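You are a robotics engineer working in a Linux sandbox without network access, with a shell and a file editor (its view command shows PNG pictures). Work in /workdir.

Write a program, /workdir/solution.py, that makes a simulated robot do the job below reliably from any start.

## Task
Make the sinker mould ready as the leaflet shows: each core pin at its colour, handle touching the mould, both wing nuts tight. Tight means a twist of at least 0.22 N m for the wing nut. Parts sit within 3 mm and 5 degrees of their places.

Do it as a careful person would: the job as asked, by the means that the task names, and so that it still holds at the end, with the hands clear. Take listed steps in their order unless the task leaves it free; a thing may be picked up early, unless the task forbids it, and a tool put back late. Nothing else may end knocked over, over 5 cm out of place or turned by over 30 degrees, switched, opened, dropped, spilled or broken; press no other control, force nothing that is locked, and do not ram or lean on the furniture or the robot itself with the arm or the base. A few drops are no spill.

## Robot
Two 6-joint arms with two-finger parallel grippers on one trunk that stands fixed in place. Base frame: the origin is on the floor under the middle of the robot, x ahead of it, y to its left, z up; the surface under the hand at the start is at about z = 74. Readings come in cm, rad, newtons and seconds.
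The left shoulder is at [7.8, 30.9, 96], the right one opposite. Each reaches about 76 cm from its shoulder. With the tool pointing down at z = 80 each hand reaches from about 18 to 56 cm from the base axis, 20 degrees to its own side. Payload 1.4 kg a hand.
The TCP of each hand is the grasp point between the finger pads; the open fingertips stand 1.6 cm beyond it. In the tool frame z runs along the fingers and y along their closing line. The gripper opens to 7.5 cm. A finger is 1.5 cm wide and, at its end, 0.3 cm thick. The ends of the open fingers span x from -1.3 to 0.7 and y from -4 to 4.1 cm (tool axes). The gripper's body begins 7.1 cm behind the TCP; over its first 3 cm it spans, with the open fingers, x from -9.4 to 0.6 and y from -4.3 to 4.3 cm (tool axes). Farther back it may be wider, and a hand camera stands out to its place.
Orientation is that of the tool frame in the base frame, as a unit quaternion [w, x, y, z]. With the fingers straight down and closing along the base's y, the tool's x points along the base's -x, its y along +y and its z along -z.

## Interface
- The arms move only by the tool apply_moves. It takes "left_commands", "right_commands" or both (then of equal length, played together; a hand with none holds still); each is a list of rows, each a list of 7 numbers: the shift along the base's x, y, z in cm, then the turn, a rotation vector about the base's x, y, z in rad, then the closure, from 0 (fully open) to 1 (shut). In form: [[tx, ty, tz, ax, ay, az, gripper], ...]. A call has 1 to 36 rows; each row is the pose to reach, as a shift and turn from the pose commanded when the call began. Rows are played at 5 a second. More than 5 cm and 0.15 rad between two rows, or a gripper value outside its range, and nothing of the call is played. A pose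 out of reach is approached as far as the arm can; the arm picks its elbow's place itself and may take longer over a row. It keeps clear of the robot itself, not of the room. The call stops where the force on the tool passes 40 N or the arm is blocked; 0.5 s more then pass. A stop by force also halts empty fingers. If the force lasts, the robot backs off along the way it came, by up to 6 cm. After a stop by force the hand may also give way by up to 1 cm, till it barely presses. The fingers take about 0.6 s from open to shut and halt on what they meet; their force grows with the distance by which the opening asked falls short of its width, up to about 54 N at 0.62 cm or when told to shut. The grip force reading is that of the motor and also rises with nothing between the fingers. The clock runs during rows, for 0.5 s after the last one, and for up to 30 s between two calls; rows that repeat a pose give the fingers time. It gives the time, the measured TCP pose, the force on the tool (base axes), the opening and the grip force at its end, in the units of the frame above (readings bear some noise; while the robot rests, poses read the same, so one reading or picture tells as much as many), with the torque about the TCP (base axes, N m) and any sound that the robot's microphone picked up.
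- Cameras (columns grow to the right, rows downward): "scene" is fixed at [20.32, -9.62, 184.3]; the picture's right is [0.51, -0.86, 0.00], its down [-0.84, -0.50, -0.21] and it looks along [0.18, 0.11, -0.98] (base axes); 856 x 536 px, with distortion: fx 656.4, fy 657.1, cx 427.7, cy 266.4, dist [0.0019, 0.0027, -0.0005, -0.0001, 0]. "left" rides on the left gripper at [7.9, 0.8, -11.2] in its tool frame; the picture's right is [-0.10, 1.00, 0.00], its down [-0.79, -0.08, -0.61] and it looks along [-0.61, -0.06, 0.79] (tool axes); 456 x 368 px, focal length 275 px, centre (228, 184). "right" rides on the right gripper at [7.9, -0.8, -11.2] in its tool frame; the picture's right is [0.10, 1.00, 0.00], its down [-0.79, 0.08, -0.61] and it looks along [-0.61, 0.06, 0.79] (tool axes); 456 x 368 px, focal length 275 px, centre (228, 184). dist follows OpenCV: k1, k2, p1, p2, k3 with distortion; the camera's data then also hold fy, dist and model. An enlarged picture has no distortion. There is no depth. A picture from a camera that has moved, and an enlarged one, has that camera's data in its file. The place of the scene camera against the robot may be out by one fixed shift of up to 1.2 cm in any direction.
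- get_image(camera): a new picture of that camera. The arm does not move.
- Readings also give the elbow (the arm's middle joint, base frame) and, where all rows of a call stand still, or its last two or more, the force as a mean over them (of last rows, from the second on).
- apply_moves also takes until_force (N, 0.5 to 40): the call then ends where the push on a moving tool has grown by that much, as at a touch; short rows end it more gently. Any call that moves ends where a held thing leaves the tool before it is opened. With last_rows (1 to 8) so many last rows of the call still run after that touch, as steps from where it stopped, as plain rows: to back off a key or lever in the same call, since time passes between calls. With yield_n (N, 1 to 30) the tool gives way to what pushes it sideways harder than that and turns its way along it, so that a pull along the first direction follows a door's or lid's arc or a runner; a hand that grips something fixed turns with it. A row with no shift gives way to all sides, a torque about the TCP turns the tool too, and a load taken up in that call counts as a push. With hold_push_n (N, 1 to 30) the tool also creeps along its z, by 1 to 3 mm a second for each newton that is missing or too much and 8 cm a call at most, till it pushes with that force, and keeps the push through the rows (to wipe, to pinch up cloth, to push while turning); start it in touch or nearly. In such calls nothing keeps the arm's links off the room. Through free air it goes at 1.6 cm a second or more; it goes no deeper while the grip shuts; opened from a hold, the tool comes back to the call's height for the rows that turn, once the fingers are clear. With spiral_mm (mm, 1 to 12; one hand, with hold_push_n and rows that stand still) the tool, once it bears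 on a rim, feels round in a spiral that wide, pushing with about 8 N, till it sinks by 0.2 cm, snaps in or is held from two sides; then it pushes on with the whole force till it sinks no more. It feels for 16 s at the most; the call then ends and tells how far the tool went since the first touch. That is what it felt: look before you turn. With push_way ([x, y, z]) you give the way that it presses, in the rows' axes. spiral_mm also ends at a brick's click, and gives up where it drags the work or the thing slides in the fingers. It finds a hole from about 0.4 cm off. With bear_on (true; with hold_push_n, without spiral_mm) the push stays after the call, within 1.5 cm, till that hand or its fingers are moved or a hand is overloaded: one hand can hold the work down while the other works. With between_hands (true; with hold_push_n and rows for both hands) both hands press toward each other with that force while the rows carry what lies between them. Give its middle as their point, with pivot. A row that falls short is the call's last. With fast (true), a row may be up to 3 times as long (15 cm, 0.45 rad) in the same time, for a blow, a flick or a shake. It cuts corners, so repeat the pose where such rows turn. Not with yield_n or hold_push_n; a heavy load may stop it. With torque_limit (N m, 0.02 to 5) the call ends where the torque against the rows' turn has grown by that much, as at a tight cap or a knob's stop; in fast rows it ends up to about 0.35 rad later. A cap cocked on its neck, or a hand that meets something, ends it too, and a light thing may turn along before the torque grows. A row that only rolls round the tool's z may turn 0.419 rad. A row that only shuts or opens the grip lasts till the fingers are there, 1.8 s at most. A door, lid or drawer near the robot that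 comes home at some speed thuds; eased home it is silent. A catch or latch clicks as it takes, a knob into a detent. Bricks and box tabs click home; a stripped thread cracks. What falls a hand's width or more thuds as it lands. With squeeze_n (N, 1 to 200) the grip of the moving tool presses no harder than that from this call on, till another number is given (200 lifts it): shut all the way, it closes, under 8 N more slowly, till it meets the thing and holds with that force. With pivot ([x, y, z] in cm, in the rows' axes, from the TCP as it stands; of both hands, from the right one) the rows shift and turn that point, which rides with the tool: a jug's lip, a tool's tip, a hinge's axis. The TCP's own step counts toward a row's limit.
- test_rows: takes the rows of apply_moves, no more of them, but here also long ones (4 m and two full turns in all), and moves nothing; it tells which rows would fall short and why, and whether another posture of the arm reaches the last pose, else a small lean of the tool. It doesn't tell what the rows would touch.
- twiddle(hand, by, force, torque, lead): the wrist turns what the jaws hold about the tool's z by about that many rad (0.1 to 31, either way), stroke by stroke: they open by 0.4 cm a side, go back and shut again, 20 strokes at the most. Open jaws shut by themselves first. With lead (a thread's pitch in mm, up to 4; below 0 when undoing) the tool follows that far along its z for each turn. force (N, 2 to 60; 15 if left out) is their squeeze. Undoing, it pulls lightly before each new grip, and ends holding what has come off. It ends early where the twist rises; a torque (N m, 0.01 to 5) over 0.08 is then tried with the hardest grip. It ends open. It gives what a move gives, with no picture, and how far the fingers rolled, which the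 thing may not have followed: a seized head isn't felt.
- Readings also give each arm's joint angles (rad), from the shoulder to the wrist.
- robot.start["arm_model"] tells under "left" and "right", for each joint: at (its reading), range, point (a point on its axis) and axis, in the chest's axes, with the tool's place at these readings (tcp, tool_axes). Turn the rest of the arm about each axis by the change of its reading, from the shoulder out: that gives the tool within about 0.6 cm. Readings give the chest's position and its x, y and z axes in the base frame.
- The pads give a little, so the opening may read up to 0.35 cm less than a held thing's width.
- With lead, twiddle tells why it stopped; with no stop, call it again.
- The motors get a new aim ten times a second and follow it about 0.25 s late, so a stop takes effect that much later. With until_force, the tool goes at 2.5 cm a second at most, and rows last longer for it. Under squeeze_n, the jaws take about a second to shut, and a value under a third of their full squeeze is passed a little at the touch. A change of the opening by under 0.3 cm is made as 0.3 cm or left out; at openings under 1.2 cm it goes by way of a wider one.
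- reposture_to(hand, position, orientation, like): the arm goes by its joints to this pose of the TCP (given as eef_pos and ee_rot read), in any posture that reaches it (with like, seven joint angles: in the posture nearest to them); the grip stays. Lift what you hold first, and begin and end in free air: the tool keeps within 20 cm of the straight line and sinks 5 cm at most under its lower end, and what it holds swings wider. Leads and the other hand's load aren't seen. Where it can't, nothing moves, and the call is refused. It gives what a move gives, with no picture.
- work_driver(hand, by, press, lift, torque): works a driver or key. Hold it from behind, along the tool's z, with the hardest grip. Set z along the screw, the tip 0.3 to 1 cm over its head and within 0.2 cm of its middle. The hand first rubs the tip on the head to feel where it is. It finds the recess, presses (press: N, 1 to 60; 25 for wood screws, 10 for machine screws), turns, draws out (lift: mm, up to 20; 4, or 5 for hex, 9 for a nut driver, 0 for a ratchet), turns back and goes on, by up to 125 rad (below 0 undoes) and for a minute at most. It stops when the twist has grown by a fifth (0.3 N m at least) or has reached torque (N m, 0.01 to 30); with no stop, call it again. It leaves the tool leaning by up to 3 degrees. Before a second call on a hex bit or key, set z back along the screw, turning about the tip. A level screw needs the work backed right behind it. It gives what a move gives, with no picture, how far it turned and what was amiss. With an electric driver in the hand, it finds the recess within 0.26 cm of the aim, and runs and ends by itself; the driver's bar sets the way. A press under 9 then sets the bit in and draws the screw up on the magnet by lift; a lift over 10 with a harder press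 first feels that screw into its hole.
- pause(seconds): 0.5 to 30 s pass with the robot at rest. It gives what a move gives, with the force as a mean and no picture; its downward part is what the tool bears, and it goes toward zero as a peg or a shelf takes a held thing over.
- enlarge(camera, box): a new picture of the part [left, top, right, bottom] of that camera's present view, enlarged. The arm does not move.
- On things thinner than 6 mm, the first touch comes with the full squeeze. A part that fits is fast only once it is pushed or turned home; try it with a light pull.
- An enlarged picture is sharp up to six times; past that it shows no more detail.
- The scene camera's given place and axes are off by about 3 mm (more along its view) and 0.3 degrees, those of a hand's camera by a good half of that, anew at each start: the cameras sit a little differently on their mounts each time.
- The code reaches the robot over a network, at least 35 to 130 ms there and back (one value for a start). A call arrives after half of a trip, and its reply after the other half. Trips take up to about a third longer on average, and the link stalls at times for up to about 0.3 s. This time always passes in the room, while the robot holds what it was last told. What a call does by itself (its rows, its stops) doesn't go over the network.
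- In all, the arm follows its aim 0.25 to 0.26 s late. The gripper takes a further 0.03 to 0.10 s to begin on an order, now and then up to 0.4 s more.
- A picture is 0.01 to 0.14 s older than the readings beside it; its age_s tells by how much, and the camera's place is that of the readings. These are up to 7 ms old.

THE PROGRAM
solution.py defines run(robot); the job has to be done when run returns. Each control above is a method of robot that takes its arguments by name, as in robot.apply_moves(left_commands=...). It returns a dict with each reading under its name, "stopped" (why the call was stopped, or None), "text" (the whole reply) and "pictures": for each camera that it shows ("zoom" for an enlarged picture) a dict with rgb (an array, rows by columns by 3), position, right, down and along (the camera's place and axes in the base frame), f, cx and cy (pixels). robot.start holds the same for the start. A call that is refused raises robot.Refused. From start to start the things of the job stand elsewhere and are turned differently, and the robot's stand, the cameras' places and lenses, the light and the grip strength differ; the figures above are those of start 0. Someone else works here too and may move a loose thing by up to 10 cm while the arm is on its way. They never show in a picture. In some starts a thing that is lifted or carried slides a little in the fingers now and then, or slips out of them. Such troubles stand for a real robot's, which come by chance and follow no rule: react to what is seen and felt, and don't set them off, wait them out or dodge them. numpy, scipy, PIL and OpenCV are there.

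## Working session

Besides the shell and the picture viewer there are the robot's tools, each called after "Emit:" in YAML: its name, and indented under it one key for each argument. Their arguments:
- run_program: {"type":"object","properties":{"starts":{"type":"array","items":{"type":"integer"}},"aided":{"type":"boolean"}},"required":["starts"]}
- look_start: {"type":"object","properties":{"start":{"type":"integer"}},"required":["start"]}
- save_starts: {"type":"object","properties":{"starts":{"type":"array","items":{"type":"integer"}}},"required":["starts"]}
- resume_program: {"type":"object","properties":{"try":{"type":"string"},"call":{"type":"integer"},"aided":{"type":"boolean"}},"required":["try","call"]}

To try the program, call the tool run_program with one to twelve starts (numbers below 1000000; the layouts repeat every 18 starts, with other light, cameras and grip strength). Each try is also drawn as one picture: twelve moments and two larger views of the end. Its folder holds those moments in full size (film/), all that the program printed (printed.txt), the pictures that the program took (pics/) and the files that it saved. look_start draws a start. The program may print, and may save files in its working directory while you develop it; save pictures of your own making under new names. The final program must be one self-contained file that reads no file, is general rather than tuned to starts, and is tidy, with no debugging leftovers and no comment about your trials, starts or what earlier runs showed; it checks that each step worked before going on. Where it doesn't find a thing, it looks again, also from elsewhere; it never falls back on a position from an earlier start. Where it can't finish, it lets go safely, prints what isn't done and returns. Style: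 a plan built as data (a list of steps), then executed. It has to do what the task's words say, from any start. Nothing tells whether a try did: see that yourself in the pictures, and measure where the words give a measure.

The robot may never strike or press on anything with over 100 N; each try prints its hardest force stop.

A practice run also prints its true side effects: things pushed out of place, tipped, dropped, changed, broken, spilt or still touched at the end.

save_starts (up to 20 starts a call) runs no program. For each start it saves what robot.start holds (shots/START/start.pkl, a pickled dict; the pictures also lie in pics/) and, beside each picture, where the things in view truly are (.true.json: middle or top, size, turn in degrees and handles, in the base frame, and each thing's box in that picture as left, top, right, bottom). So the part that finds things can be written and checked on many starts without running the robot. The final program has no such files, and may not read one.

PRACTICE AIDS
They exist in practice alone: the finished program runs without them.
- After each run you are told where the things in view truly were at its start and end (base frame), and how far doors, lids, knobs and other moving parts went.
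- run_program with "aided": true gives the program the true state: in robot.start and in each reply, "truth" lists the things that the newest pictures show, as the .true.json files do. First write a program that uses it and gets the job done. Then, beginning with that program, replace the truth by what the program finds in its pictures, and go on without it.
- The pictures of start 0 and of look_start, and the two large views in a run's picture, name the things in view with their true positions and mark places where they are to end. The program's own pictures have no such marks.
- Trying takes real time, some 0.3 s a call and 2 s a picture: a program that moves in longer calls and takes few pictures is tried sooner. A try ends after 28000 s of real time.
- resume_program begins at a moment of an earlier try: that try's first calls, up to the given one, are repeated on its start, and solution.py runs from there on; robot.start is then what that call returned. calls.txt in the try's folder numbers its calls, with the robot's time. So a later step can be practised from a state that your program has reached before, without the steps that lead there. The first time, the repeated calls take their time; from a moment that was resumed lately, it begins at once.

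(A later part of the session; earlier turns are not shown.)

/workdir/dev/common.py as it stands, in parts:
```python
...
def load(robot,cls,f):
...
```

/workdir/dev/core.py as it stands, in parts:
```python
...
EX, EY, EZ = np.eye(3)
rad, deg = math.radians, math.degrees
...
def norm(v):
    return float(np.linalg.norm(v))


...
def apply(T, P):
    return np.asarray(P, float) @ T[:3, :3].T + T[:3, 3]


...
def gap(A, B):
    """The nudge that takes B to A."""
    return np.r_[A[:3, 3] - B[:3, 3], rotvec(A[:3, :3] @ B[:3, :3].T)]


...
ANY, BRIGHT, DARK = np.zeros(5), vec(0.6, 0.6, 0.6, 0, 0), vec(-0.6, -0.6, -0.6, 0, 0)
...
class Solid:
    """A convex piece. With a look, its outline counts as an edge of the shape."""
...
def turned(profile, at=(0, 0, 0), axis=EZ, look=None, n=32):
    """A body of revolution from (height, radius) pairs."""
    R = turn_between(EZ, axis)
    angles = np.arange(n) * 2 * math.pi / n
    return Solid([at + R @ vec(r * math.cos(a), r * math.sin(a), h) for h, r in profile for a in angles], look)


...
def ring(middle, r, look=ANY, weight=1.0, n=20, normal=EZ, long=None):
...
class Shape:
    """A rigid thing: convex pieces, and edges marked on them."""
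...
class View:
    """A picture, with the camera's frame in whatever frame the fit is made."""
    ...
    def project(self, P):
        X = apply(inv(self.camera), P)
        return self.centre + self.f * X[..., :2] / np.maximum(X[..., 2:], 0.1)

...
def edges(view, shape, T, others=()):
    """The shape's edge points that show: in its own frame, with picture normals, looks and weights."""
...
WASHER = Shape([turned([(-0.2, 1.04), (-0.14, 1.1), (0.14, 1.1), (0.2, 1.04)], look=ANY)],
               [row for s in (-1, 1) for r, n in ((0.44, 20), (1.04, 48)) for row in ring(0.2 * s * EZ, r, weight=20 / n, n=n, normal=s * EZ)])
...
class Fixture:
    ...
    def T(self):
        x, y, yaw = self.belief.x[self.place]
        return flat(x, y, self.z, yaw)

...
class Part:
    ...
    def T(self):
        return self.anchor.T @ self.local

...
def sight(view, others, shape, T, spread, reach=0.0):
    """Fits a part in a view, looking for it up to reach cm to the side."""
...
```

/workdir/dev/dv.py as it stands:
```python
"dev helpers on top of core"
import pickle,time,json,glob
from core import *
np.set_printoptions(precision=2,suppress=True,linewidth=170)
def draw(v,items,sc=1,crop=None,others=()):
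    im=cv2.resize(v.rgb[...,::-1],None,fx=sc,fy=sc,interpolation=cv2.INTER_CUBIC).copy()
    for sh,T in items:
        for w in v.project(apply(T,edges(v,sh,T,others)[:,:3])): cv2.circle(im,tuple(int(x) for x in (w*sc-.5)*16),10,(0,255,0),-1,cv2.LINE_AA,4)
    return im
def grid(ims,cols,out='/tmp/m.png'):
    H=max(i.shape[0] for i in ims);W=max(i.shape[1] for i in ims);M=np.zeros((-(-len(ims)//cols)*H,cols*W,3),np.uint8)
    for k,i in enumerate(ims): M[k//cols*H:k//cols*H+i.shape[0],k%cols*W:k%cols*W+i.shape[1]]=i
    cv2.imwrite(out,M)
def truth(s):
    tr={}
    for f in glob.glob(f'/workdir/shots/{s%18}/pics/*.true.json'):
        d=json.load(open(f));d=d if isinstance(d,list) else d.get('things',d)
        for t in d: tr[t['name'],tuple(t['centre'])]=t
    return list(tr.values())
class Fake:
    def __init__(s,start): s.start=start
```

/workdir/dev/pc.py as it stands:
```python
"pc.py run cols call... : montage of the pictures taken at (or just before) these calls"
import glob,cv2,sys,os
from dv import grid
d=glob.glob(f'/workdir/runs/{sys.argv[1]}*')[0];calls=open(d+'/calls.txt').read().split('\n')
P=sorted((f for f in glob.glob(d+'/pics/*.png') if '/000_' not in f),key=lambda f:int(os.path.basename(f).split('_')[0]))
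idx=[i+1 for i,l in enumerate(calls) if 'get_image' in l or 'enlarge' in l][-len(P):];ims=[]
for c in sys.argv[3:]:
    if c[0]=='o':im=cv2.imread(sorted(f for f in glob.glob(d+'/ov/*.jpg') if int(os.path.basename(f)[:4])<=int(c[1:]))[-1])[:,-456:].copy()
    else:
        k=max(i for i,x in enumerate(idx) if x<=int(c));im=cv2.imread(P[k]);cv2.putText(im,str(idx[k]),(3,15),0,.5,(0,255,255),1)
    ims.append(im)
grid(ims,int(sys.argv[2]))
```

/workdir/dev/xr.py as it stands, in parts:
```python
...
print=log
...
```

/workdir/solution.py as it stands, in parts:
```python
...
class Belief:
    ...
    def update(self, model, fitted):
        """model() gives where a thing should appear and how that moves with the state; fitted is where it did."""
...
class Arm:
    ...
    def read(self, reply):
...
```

```bash
cd /workdir/dev; ls -la --time-style=full-iso ../runs/026_start0/{log.txt,calls.txt} ../runs/026_start1/{log.txt,calls.txt,ck151.pkl} 2>&1 | cut -c30-; ls ../runs/026_start1 | head -30 | tr '\n' ' '; cat > t.py <<'E'
import pickle,sys
R=pickle.load(open('/workdir/runs/026_start1/rec.pkl','rb'))
for i in list(range(705,722))+list(range(855,869)):
    n,k,r=R[i-1];t=[(t['centre'],t['tilt'],t.get('foot_top_z')) for t in r.get('truth') or [] if t['name']=='mould top']
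    h='right' if i<800 else 'left'
    print(i,n,len(k.get(h+'_commands',[])),r.get(h+'_eef_pos'),r.get(h+'_gripper_width'),r.get(h+'_force'),t)
E
./r t.py; ./r pc.py 026_start1 4 700 712 720 722 o1035 o1096 o1179 o1250
```

```text
6_start1/ck151.pkl': No such file or directory
2 1970-01-01 00:00:00.000000000 +0000 ../runs/026_start0/calls.txt
0 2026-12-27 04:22:33.516616590 +0000 ../runs/026_start0/log.txt
0 1970-01-01 00:00:00.000000000 +0000 ../runs/026_start1/calls.txt
2 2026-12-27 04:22:11.293860694 +0000 ../runs/026_start1/log.txt
calls.txt ck1032.pkl ck1042.pkl ck1101.pkl ck118.pkl ck1183.pkl ck1253.pkl ck1281.pkl ck1369.pkl ck201.pkl ck258.pkl ck314.pkl ck388.pkl ck436.pkl ck498.pkl ck564.pkl ck619.pkl ck797.pkl ck945.pkl film film.png log.txt ov pics printed.txt rec.pkl solution.py 705 apply_moves 30 [50.62, 5.78, 79.82] 5.67 [-11.1, -8.0, -3.8] [([50.6, 6.0, 78.8], 0, [78.0, 79.5])]
706 apply_moves 5 [50.82, 5.96, 79.94] 5.67 [5.4, 3.8, -3.9] [([50.7, 6.1, 78.8], 0, [78.0, 79.5])]
707 apply_moves 30 [50.68, 5.89, 79.41] 5.67 [-8.1, -6.7, -0.3] [([50.6, 6.1, 78.4], 0, [77.7, 79.1])]
708 apply_moves 1 [50.7, 5.86, 79.42] 5.67 [-1.9, -0.6, -0.1] [([50.6, 6.1, 78.4], 0, [77.7, 79.1])]
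709 apply_moves 3 [50.69, 5.86, 79.43] 7.19 [1.0, 0.0, -0.3] [([50.7, 6.1, 78.0], 7, [77.0, 79.1])]
710 apply_moves 8 [50.11, 5.53, 81.96] 7.19 [0.4, -0.1, -1.5] [([50.7, 6.1, 78.0], 7, [77.0, 79.1])]
711 reposture_to 0 [50.13, 5.49, 81.92] 7.19 [0.0, -0.3, 0.4] [([50.7, 6.1, 78.0], 7, [77.0, 79.1])]
712 apply_moves 15 [52.24, 6.0, 82.46] 0.0 [3.9, 3.4, 0.6] [([50.7, 6.1, 78.0], 7, [77.0, 79.1])]
713 get_image 0 None None None [([50.7, 6.1, 78.0], 7, [77.0, 79.1])]
714 apply_moves 7 [52.26, 6.14, 80.75] 0.0 [3.7, 2.2, 1.0] [([50.7, 6.1, 78.0], 7, [77.0, 79.1])]
715 apply_moves 6 [52.11, 6.1, 80.31] 0.0 [-0.1, 0.5, 6.3] [([50.7, 6.1, 78.0], 7, [77.0, 79.1])]
716 apply_moves 6 [51.98, 6.06, 80.12] 0.0 [-4.6, -3.4, 10.4] [([50.7, 6.1, 78.0], 7, [77.0, 79.1])]
717 apply_moves 1 [52.06, 6.24, 80.42] 0.0 [2.6, 2.0, 1.4] [([50.7, 6.1, 78.0], 7, [77.0, 79.1])]
718 apply_moves 8 [51.95, 6.1, 83.15] 0.0 [6.5, 4.8, 0.2] [([50.7, 6.1, 78.0], 7, [77.0, 79.1])]
719 reposture_to 0 [51.96, 6.07, 83.1] 0.0 [0.0, 0.2, 0.3] [([50.7, 6.1, 78.0], 7, [77.0, 79.1])]
720 get_image 0 None None None [([50.7, 6.1, 78.0], 7, [77.0, 79.1])]
721 apply_moves 10 [43.86, 1.53, 92.54] 0.0 [-0.7, 0.3, -2.0] [([50.7, 6.1, 78.0], 7, [77.0, 79.1])]
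855 apply_moves 5 [50.5, 5.7, 80.05] 5.58 [3.5, -1.3, -3.2] [([50.6, 6.0, 78.4], 0, [77.7, 79.1])]
856 apply_moves 30 [50.46, 5.78, 79.85] 5.58 [-5.1, 1.7, 0.2] [([50.6, 6.0, 78.4], 0, [77.7, 79.1])]
857 apply_moves 1 [50.48, 5.81, 79.88] 5.58 [0.5, -0.5, 0.2] [([50.6, 6.0, 78.4], 0, [77.7, 79.1])]
858 apply_moves 3 [50.49, 5.82, 79.88] 6.97 [-0.9, -0.5, 0.6] [([50.7, 6.0, 78.0], 7, [77.0, 79.1])]
859 apply_moves 8 [50.4, 5.83, 83.13] 6.97 [0.5, -0.5, 0.2] [([50.7, 6.0, 78.0], 7, [77.0, 79.1])]
860 reposture_to 0 [50.41, 5.86, 83.11] 6.97 [2.8, -1.1, 0.6] [([50.7, 6.0, 78.0], 7, [77.0, 79.1])]
861 apply_moves 16 [52.32, 5.99, 82.88] 0.0 [5.4, -2.4, 0.5] [([50.7, 6.0, 78.0], 7, [77.0, 79.1])]
862 get_image 0 None None None [([50.7, 6.0, 78.0], 7, [77.0, 79.1])]
863 apply_moves 7 [52.11, 6.19, 80.49] 0.0 [-1.8, 1.0, -0.5] [([50.7, 6.0, 78.0], 7, [77.0, 79.1])]
864 apply_moves 6 [52.07, 6.22, 80.33] 0.0 [-2.9, 1.4, 5.6] [([50.7, 6.0, 78.0], 7, [77.0, 79.1])]
865 apply_moves 6 [52.03, 6.26, 80.15] 0.0 [-7.1, 3.0, 11.2] [([50.7, 6.0, 78.0], 7, [77.0, 79.1])]
866 apply_moves 1 [52.13, 6.25, 80.46] 0.0 [0.9, -1.0, 3.4] [([50.7, 6.0, 78.0], 7, [77.0, 79.1])]
867 apply_moves 8 [52.08, 6.36, 83.57] 0.0 [-4.4, 2.1, -1.6] [([50.7, 6.0, 78.0], 7, [77.0, 79.1])]
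868 reposture_to 0 [52.09, 6.37, 83.55] 0.0 [0.3, 0.3, -0.3] [([50.7, 6.0, 78.0], 7, [77.0, 79.1])]
```

View /tmp/m.png

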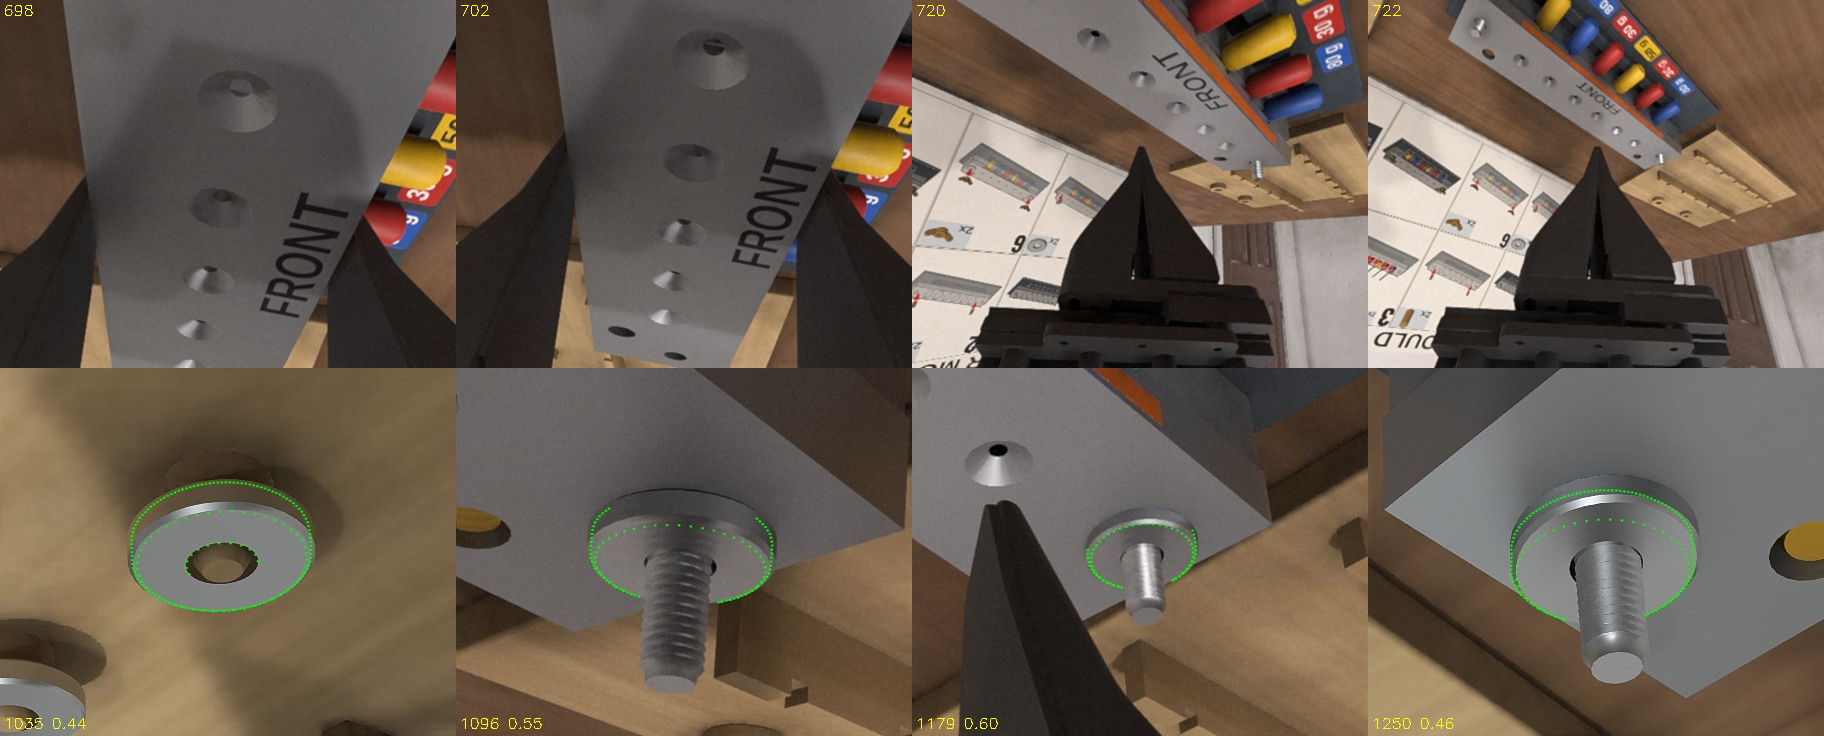

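```bash
cd /workdir/dev; ./L 025 600 1000 | grep -E "top|press|sink" | cut -c1-150 | head -30; ls ../runs/026_start1/pics | sed -n '1,8p'; cat ../runs/026_start1/pics/$(ls ../runs/026_start1/pics | grep zoom.json | head -1); head -5 ../runs/026_start1/calls.txt | cut -c1-200
```

```text
[634 364s] < sink [-0.21 -0.12  0.64] z-axis [0.   0.01 1.  ] F [-4.1 -1.7  0. ] [([-0.02, -0.09, 1.5], 1, 0)] 
[639 367s] < on_seat top False [([-0.02, 0.01, 1.1], 7, 0)] 
[641 368s] < on_seat top False [([-0.02, 0.01, 1.1], 7, 0)] 
[643 369s] < on_seat top False [([-0.02, 0.01, 1.1], 7, 0)] 
[645 370s] < on_seat top False [([-0.02, 0.01, 1.1], 7, 0)] 
[651 377s] recognise [50.85 -4.54 77.  ] -> ('top', array([50.85, -4.51, 78.1 ]), 7, -86) cpu 4.3
[651 377s] top on the mould: not as it should be: top on the mould
[655 379s] CHECKPOINT before top on the mould
[655 380s] < plan_route top [50.8 -4.5 78.1] tilt 7 yaw -86 right cost 2.8 lean 14 w 5.6 open 7.5 rel 7.0 goal lean 0 goal lean 12 stop None 
[682 394s] < set_down ['top [ 31.6 -18.   74.8] tilt 1 yaw -73'] 
[695 400s] top on the mould: red pin in groove 2 had to be looked at again
[699 401s] CHECKPOINT before top on the mould
[699 401s] < plan_route top [ 31.6 -18.   74.8] tilt 1 yaw -73 right cost 2.1 lean 16 w 5.6 open 7.5 rel 7.0 goal lean 0 goal lean 15 stop None 
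[751 437s] < sink [ 0.14 -0.05  0.63] z-axis [-0.  0.  1.] F [-4.3 -2.6 -0.2] [([0.07, -0.1, 1.4], 0, 0)] 
[756 440s] < on_seat top False [([0.08, 0.0, 1.0], 7, 0)] 
[758 442s] < on_seat top False [([0.08, 0.0, 1.0], 7, 0)] 
[760 443s] < on_seat top False [([0.08, 0.0, 1.0], 7, 0)] 
[762 444s] < on_seat top False [([0.08, 0.0, 1.0], 7, 0)] 
[768 451s] recognise [50.87 -4.51 77.  ] -> ('top', array([50.88, -4.59, 78.08]), 7, -86) cpu 4.4
[768 451s] top on the mould: not as it should be: top on the mould
[772 453s] CHECKPOINT before top on the mould
[772 453s] < plan_route top [50.9 -4.6 78.1] tilt 7 yaw -86 right cost 2.7 lean 14 w 5.6 open 7.5 rel 7.0 goal lean 0 goal lean 12 stop None 
[801 468s] < set_down ['top [ 31.9 -18.   74.7] tilt 0 yaw -76'] 
[814 473s] top on the mould: red pin in groove 2 had to be looked at again
[818 474s] CHECKPOINT before top on the mould
[818 475s] < plan_route top [ 31.9 -18.   74.7] tilt 0 yaw -76 right cost 2.1 lean 16 w 5.6 open 7.5 rel 7.0 goal lean 0 goal lean 16 stop None 
[867 504s] < sink [ 0.08 -0.01  0.67] z-axis [-0.01 -0.    1.  ] F [ 9.   5.5 -4. ] [([-0.02, 0.01, 1.4], 1, 0)] 
[872 506s] < on_seat top False [([-0.02, 0.01, 1.0], 7, 0)] 
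[874 508s] < on_seat top False [([-0.02, 0.01, 1.0], 7, 0)] 
[876 509s] < on_seat top False [([-0.02, 0.01, 1.0], 7, 0)] 
000_left.json
000_left.png
000_right.json
000_right.png
000_scene.json
000_scene.png
007_right.json
007_right.png
{"position": [40.26, -25.05, 101.81], "right": [-0.2655, 0.9641, -0.0071], "down": [0.6529, 0.1852, 0.7344], "along": [0.7095, 0.1903, -0.6786], "f": 1649.6, "cx": -240.0, "cy": 841.0, "age_s": 0.046}1 0.8 s reposture_to
2 3.4 s apply_moves
3 4.2 s reposture_to
4 6.8 s apply_moves
5 10.2 s apply_moves
```

```bash
cd /workdir/dev; cat ed.py r; cat > rp.py <<'E'
"replay: R=Replay(run); ns=R.code() (that run's code); R.go(ns,from_call,to_call). Pictures and replies are the recorded ones."
import glob,os,json,pickle,cv2,numpy as np,tempfile
class End(BaseException):pass
def pic(f):
    d=json.load(open(f[:-4]+'.json'));d['rgb']=cv2.imread(f)[...,::-1].copy();return d
class Replay:
    class Refused(Exception):pass
    def __init__(s,run):
        s.d=glob.glob(f'/workdir/runs/{run}*')[0];s.rec=pickle.load(open(s.d+'/rec.pkl','rb'))
        P=sorted((f for f in glob.glob(s.d+'/pics/*.png') if '/000_' not in f),key=lambda f:int(os.path.basename(f).split('_')[0]))
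        s.files=dict(zip([i for i,r in enumerate(s.rec) if r[0] in('get_image','enlarge')],P));s.i=0;s.end=len(s.rec)
        for n in('apply_moves','get_image','enlarge','reposture_to','pause','twiddle'):setattr(s,n,lambda n=n,**k:s.call(n,k))
    def call(s,n,k):
        if s.i>=s.end or s.rec[s.i][0]!=n:print('replay ends at',s.i,n);raise End
        r=dict(s.rec[s.i][2],text='')
        if s.i in s.files:r['pictures']={k['camera'] if n=='get_image' else 'zoom':pic(s.files[s.i])}
        s.i+=1;return r
    def code(s,f=None):
        os.chdir(tempfile.mkdtemp());ns={'__name__':'__main__'}
        t=open(f or s.d+'/solution.py').read();exec(t,ns);return ns
    def go(s,ns,a=0,b=None):
        s.i=a;s.end=b or len(s.rec);n=int(s.d.split('start')[1]);f=s.d+'/start.pkl'
        s.start=pickle.load(open(f if os.path.exists(f) else f'/workdir/shots/{n}/start.pkl','rb'))
        if a:s.start=dict(s.start,time_s=1.);open('/workdir/dev/resume.txt','w').write(f'{os.path.basename(s.d)}/ck{a}.pkl')
        if s.rec[0][2].get('truth'):s.start['truth']=s.rec[max(a-1,0)][2]['truth']
        import __main__;__main__.__dict__.update({k:v for k,v in ns.items() if isinstance(v,type)})
        try:ns['run'](s)
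        except End:pass
E
cat > t.py <<'E'
from rp import *
import sys
R=Replay('026_start1');ns=R.code();D=[]
f=ns['_sight']
def g(view,others,shape,T,spread,reach=0.):
    s=f(view,others,shape,T,spread,reach)
    if shape is ns['WASHER']:
        names={id(v):k for k,v in ns['consts']().items()}
        D.append(dict(call=R.i,pic=dict(rgb=view.rgb,f=view.f,cx=view.centre[0],cy=view.centre[1]),cam=view.camera,T=T,spread=spread,reach=reach,q=s.quality,fit=s.T,others=[(names.get(id(sh),R.rec and [sh.solids[1].points[:,1].max()]),X) for sh,X in others]))
    return s
ns['_sight']=g
R.go(ns,1032,1370);print(len(D),R.i);pickle.dump(D,open('/tmp/wash.pkl','wb'))
E
time ./r t.py
```

```text
def sub(f,a,b,n=1):
    f='/workdir/dev/'+f;s=open(f).read();assert a in s,(f,a);open(f,'w').write(s.replace(a,b,n))
def cut(f,a,b,new):
    "replace from a up to (not including) b"
    f='/workdir/dev/'+f;s=open(f).read();i=s.index(a);j=s.index(b,i+1) if b else len(s);open(f,'w').write(s[:i]+new+s[j:])
#!/bin/bash
PYTHONPATH=/workdir/dev:$PYTHONPATH exec python "$@"
replay ends at 1032 get_image
0 1032
real	0m0.:00s
user	0m1.006s
sys	0m0.099s
```

```bash
cd /workdir/dev; sed -i "s|^ns\['_sight'\]=g|ns['_sight']=g\nrv=ns['_Job'].review;first=[1]\ndef review(s,t):\n    if first:return first.pop()\n    return rv(s,t)\nns['_Job'].review=review|" t.py; time ./r t.py
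```

```text
 D.append(dict(call=R.i,pic=dict(rgb=view.rgb,f=view.f,cx=view.centre[0],cy=view.centre[1]),cam=view.camera,T=T,spread=spread,reach=reach,q=s.quality,fit=s.T,others=[(names.get(id(sh),R.rec and [sh.solids[1].points[:,1].max()]),X) for sh,X in others]))
                                                                                                                                                                                                      ~~~~~~~~~^^^
IndexError: list index out of range

calls 1035 real 1 s cpu 1


0 1035
real	0m1.629s
user	0m1.625s
sys	0m0.116s
```

```bash
cd /workdir/dev; python - <<'E'
s=open('t.py').read()
s=s.replace("(names.get(id(sh),R.rec and [sh.solids[1].points[:,1].max()]),X)","([q.points for q in sh.solids],X)")
open('t.py','w').write(s)
E
time ./r t.py
cat > t2.py <<'E'
from core import *
import core,pickle,sys
from dv import grid
np.set_printoptions(precision=2,suppress=True,linewidth=170)
D=pickle.load(open('/tmp/wash.pkl','rb'))
C={}
def shp(P):
    k=b''.join(p.tobytes() for p in P)
    if k not in C:C[k]=Shape([Solid(p) for p in P])
    return C[k]
def model(k):
    prof=[(-0.2, 1.04), (-0.14, 1.1), (0.14, 1.1), (0.2, 1.04)]
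    if k==0:return WASHER
    if k==1:return Shape([turned(prof)],[row for s in (-1, 1) for r, n in ((0.44, 20), (1.04, 48)) for row in ring(0.2 * s * EZ, r, n=n, normal=s * EZ)])
    if k==2:return Shape([turned(prof)],[row for s in (-1, 1) for r, n in ((0.44, 20), (1.07, 48)) for row in ring(0.185 * s * EZ, r, n=n, normal=s * EZ)])
ims=[]
for d in D:
    v=View(d['pic'],d['cam']);O=[(shp(P),X) for P,X in d['others']];out=[]
    for k in(0,1,2):
        s=sight(v,O,model(k),d['T'],d['spread'],d['reach']);g=gap(s.T,d['T']);out.append(f'q {s.quality:.2f} n {s.count:3d} {norm(g[:3]):.2f} {deg(norm(np.cross(s.T[:3,2],d["T"][:3,2]))):4.1f}')
        if k==int(sys.argv[1]):
            im=v.rgb[...,::-1].copy()
            for w in v.project(apply(s.T,edges(v,model(k),s.T,O)[:,:3])): cv2.circle(im,tuple(int(x) for x in (w-.5)*16),12,(0,255,0),-1,cv2.LINE_AA,4)
            cv2.putText(im,f"{d['call']} {s.quality:.2f}",(3,25),0,1,(0,255,255),2)
            if not ims or last!=d['call']:ims.append(cv2.resize(im,None,fx=.5,fy=.5,interpolation=cv2.INTER_AREA))
    if d is D[0] or last!=d['call']:print(d['call'],' | '.join(out))
    last=d['call']
grid(ims[:48],8)
E
./r t2.py 1
```

```text
replay ends at 1370 get_image
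67 1370
1035 q 0.44 n  77 0.07  1.0 | q 0.35 n  21 0.07  0.4 | q 0.88 n  53 0.07  0.2
1046 q 0.67 n 117 0.06  0.8 | q 0.67 n  40 0.05  0.5 | q 0.85 n  51 0.04  0.3
1054 q 0.70 n 108 0.01  0.0 | q 0.73 n  41 0.01  0.1 | q 0.89 n  50 0.03  0.4
1057 q 0.72 n 102 0.06  0.1 | q 0.74 n  40 0.06  0.1 | q 0.89 n  47 0.07  0.2
1067 q 0.99 n 139 0.02  0.6 | q 0.98 n  59 0.01  0.6 | q 1.00 n  56 0.03  0.7
1071 q 0.96 n 134 0.01  0.1 | q 0.95 n  57 0.01  0.1 | q 1.00 n  56 0.01  0.0
1080 q 0.97 n 135 0.00  0.0 | q 0.98 n  59 0.01  0.0 | q 1.00 n  56 0.01  0.1
1085 q 0.97 n 135 0.00  0.0 | q 0.98 n  59 0.01  0.0 | q 1.00 n  56 0.01  0.1
1090 q 0.97 n 102 0.00  0.0 | q 0.96 n  43 0.00  0.0 | q 0.97 n  39 0.01  0.1
1096 q 0.55 n  45 0.02  0.8 | q 0.53 n  24 0.02  1.1 | q 0.63 n  26 0.01  0.3
1100 q 0.74 n 106 0.10  3.6 | q 0.17 n   8 0.05  3.5 | q 0.25 n  12 0.05  0.6
1116 q 0.14 n  20 0.30  1.7 | q 0.18 n  12 0.28  3.2 | q 0.19 n  13 0.32  3.4
1122 q 0.79 n 101 0.14  2.8 | q 0.47 n  25 0.07  2.4 | q 0.83 n  44 0.08  0.5
1125 q 0.78 n 141 0.12  1.0 | q 0.19 n  11 0.08  0.1 | q 0.36 n  21 0.08  0.1
1129 q 0.76 n 131 0.03  0.6 | q 0.19 n  11 0.13  0.1 | q 0.41 n  24 0.11  0.1
1132 q 0.77 n 133 0.04  0.3 | q 0.44 n  27 0.06  0.1 | q 0.41 n  25 0.10  0.1
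1138 q 0.76 n 107 0.05  0.9 | q 0.38 n  23 0.03  1.5 | q 0.91 n  51 0.12  4.1
1142 q 0.77 n 107 0.00  0.2 | q 0.32 n  19 0.01  0.0 | q 0.36 n  20 0.01  0.1
1149 q 0.77 n 110 0.00  0.1 | q 0.38 n  23 0.00  0.0 | q 0.41 n  23 0.00  0.1
1154 q 0.76 n 107 0.00  0.0 | q 0.35 n  21 0.00  0.0 | q 0.41 n  23 0.00  0.1
1158 q 0.79 n 111 0.00  0.0 | q 0.38 n  23 0.00  0.0 | q 0.39 n  22 0.00  0.1
1163 q 0.80 n  89 0.00  0.1 | q 0.39 n  17 0.00  0.1 | q 0.38 n  15 0.00  0.0
1169 q 0.78 n 112 0.05  5.6 | q 0.48 n  23 0.03  1.7 | q 0.88 n  43 0.05  0.5
1172 q 0.69 n 101 0.16  6.0 | q 0.46 n  23 0.07  1.0 | q 0.96 n  47 0.08  0.6
1175 q 0.63 n  98 0.08  2.8 | q 0.52 n  25 0.11  1.8 | q 0.88 n  43 0.10  0.1
1179 q 0.60 n  41 0.04  2.8 | q 0.59 n  26 0.07  2.5 | q 0.73 n  30 0.04  0.9
1183 q 0.72 n 105 0.10  3.5 | q 0.33 n  15 0.14  1.8 | q 0.19 n   9 0.05  0.3
1239 q 0.72 n  73 0.10  8.1 | q 0.00 n   0 0.00  0.0 | q 0.79 n  31 0.03  0.3
1242 q 0.60 n  45 0.13  5.3 | q 0.00 n   0 0.00  0.0 | q 0.90 n  19 0.12  1.5
1245 q 0.72 n  72 0.20  1.5 | q 0.40 n  10 0.94  2.2 | q 0.04 n   1 0.09  0.5
1250 q 0.46 n  67 0.13  5.2 | q 0.54 n  26 0.08  1.5 | q 0.69 n  33 0.10  0.6
1253 q 0.64 n  97 0.04  3.1 | q 0.41 n  20 0.04  1.5 | q 0.94 n  46 0.05  0.3
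1275 q 0.70 n 103 0.07  5.9 | q 0.29 n  14 0.07  1.0 | q 0.94 n  46 0.08  0.7
1278 q 0.80 n 117 0.13  5.6 | q 0.33 n  16 0.03  1.1 | q 0.94 n  46 0.03  0.4
1281 q 0.61 n  94 0.03  2.6 | q 0.40 n  19 0.05  1.2 | q 0.96 n  45 0.04  0.7
1346 q 0.80 n  78 0.09  8.2 | q 0.57 n  20 0.05  2.5 | q 0.97 n  34 0.07  0.5
1349 q 0.80 n  86 0.07  7.1 | q 0.55 n  21 0.05  2.4 | q 0.85 n  33 0.07  0.7
1352 q 0.72 n  70 0.12  5.3 | q 0.60 n  21 0.02  3.4 | q 0.83 n  30 0.03  0.8
1355 q 0.74 n  71 0.15  6.9 | q 0.53 n  18 0.09  2.6 | q 0.91 n  30 0.07  0.8
1361 q 0.67 n  55 0.31  0.4 | q 0.40 n  10 0.06  3.1 | q 0.54 n  14 0.03  2.9
1364 q 0.68 n  68 0.29  1.3 | q 0.35 n  11 0.20  0.4 | q 0.33 n   9 0.07  0.8
1367 q 0.56 n  51 0.17  4.4 | q 0.32 n  10 0.04  1.3 | q 0.48 n  16 0.24  0.5
real	0m34.709s
user	0m34.037s
sys	0m0.610s
```

View /tmp/m.png

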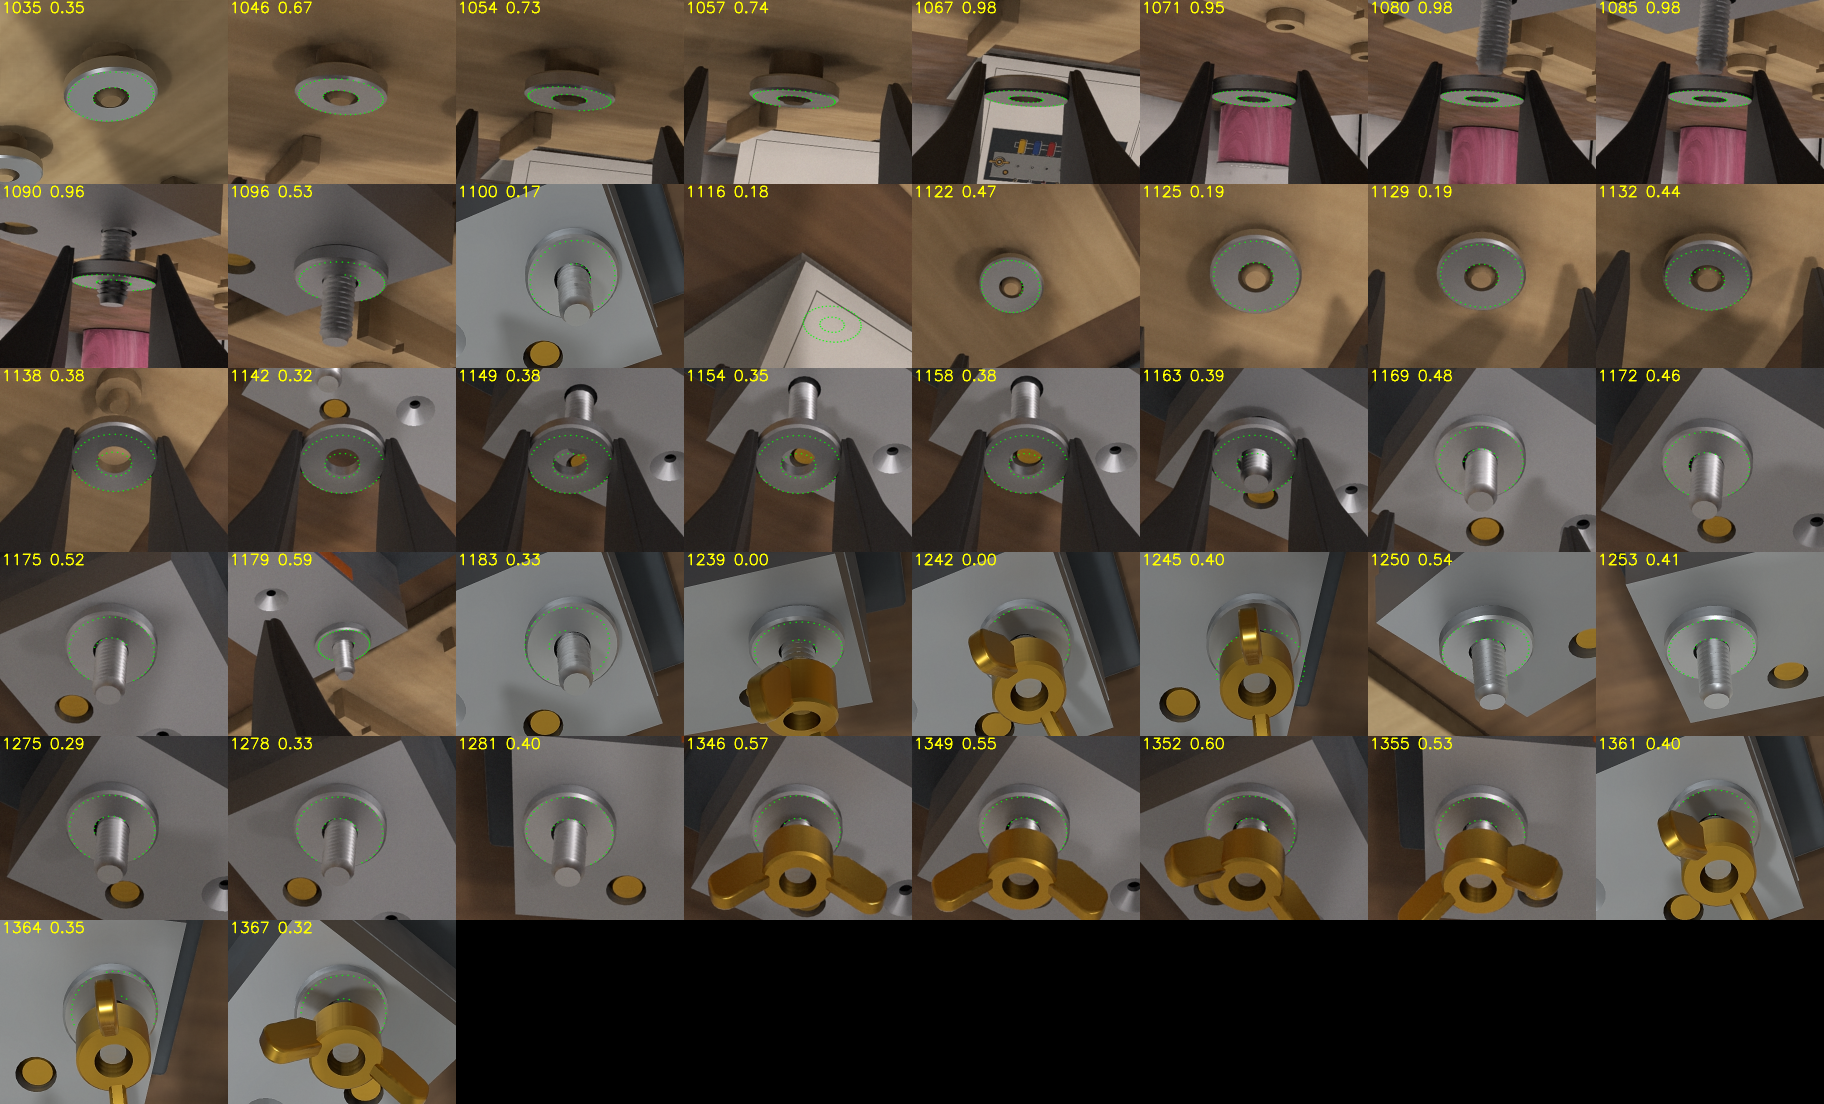

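```bash
cd /workdir/dev; cat > t2.py <<'E'
from core import *
import core,pickle,sys
from dv import grid
np.set_printoptions(precision=2,suppress=True,linewidth=170)
D=pickle.load(open('/tmp/wash.pkl','rb'))
C={}
def shp(P):
    k=b''.join(p.tobytes() for p in P)
    if k not in C:C[k]=Shape([Solid(p) for p in P])
    return C[k]
prof=[(-0.2, 1.04), (-0.14, 1.1), (0.14, 1.1), (0.2, 1.04)]
def model(look,r1,z,n,w):
    return Shape([turned(prof,look=look)],[row for s in (-1, 1) for r,h,m in ((0.44,.2, n//2), (r1,z, n)) for row in ring(h * s * EZ, r, weight=w,n=m, normal=s * EZ)])
M={'rings1.07':model(None,1.07,.17,48,1),'rings1.09':model(None,1.09,.16,48,1),'out+1.07':model(ANY,1.07,.17,48,1),'out+1.09':model(ANY,1.09,.16,48,1)}
D=[d for i,d in enumerate(D) if (i==0 or D[i-1]['call']!=d['call']) and d['call']!=1116]
for ppc in(45,32,24):
  for name,m in M.items():
    Q=[];E=[]
    for d in D:
        p=d['pic'];k=min(1,ppc/(p['f']/norm(d['T'][:3,3]-d['cam'][:3,3])));W,H=round(456*k),round(368*k)
        v=View(dict(rgb=cv2.resize(p['rgb'],(W,H),interpolation=cv2.INTER_AREA),f=p['f']*k,cx=p['cx']*W/456,cy=p['cy']*H/368),d['cam']);O=[(shp(P),X) for P,X in d['others']]
        s=sight(v,O,m,d['T'],d['spread'],d['reach']);Q.append(s.quality);E.append((norm(gap(s.T,d['T'])[:3]),deg(norm(np.cross(s.T[:3,2],d["T"][:3,2]))),s.count))
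    o=np.argsort(Q);print(ppc,name,'q low',[(D[i]['call'],round(Q[i],2)) for i in o[:5]],'med %.2f'%np.median(Q),'err',np.percentile(E,90,axis=0)[:2],'minn',min(e[2] for e in E))
E
./r t2.py
```

```text
45 rings1.07 q low [(1149, 0.37), (1142, 0.38), (1154, 0.39), (1158, 0.4), (1163, 0.42)] med 0.87 err [0.11 1.98] minn 13
45 rings1.09 q low [(1154, 0.38), (1149, 0.38), (1142, 0.4), (1158, 0.42), (1163, 0.45)] med 0.82 err [0.1  3.12] minn 19
45 out+1.07 q low [(1355, 0.55), (1367, 0.59), (1346, 0.61), (1352, 0.62), (1179, 0.64)] med 0.73 err [0.14 3.87] minn 27
45 out+1.09 q low [(1355, 0.57), (1346, 0.6), (1035, 0.62), (1349, 0.63), (1364, 0.64)] med 0.72 err [0.13 4.65] minn 32
32 rings1.07 q low [(1142, 0.43), (1149, 0.45), (1154, 0.45), (1158, 0.47), (1163, 0.49)] med 0.82 err [0.1  1.61] minn 16
32 rings1.09 q low [(1163, 0.45), (1149, 0.47), (1142, 0.47), (1154, 0.47), (1158, 0.47)] med 0.86 err [0.1  3.19] minn 17
32 out+1.07 q low [(1364, 0.42), (1361, 0.47), (1245, 0.56), (1179, 0.61), (1149, 0.64)] med 0.75 err [0.11 4.08] minn 19
32 out+1.09 q low [(1364, 0.38), (1245, 0.6), (1367, 0.6), (1163, 0.62), (1149, 0.65)] med 0.76 err [0.12 4.06] minn 24
24 rings1.07 q low [(1154, 0.45), (1158, 0.45), (1245, 0.46), (1367, 0.46), (1163, 0.47)] med 0.80 err [0.1  2.69] minn 12
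24 rings1.09 q low [(1364, 0.21), (1245, 0.5), (1154, 0.52), (1158, 0.52), (1163, 0.52)] med 0.86 err [0.11 3.45] minn 6
24 out+1.07 q low [(1364, 0.37), (1245, 0.44), (1242, 0.53), (1179, 0.56), (1163, 0.58)] med 0.79 err [0.11 3.6 ] minn 20
24 out+1.09 q low [(1364, 0.37), (1245, 0.39), (1242, 0.49), (1361, 0.59), (1163, 0.61)] med 0.86 err [0.12 4.02] minn 20
```

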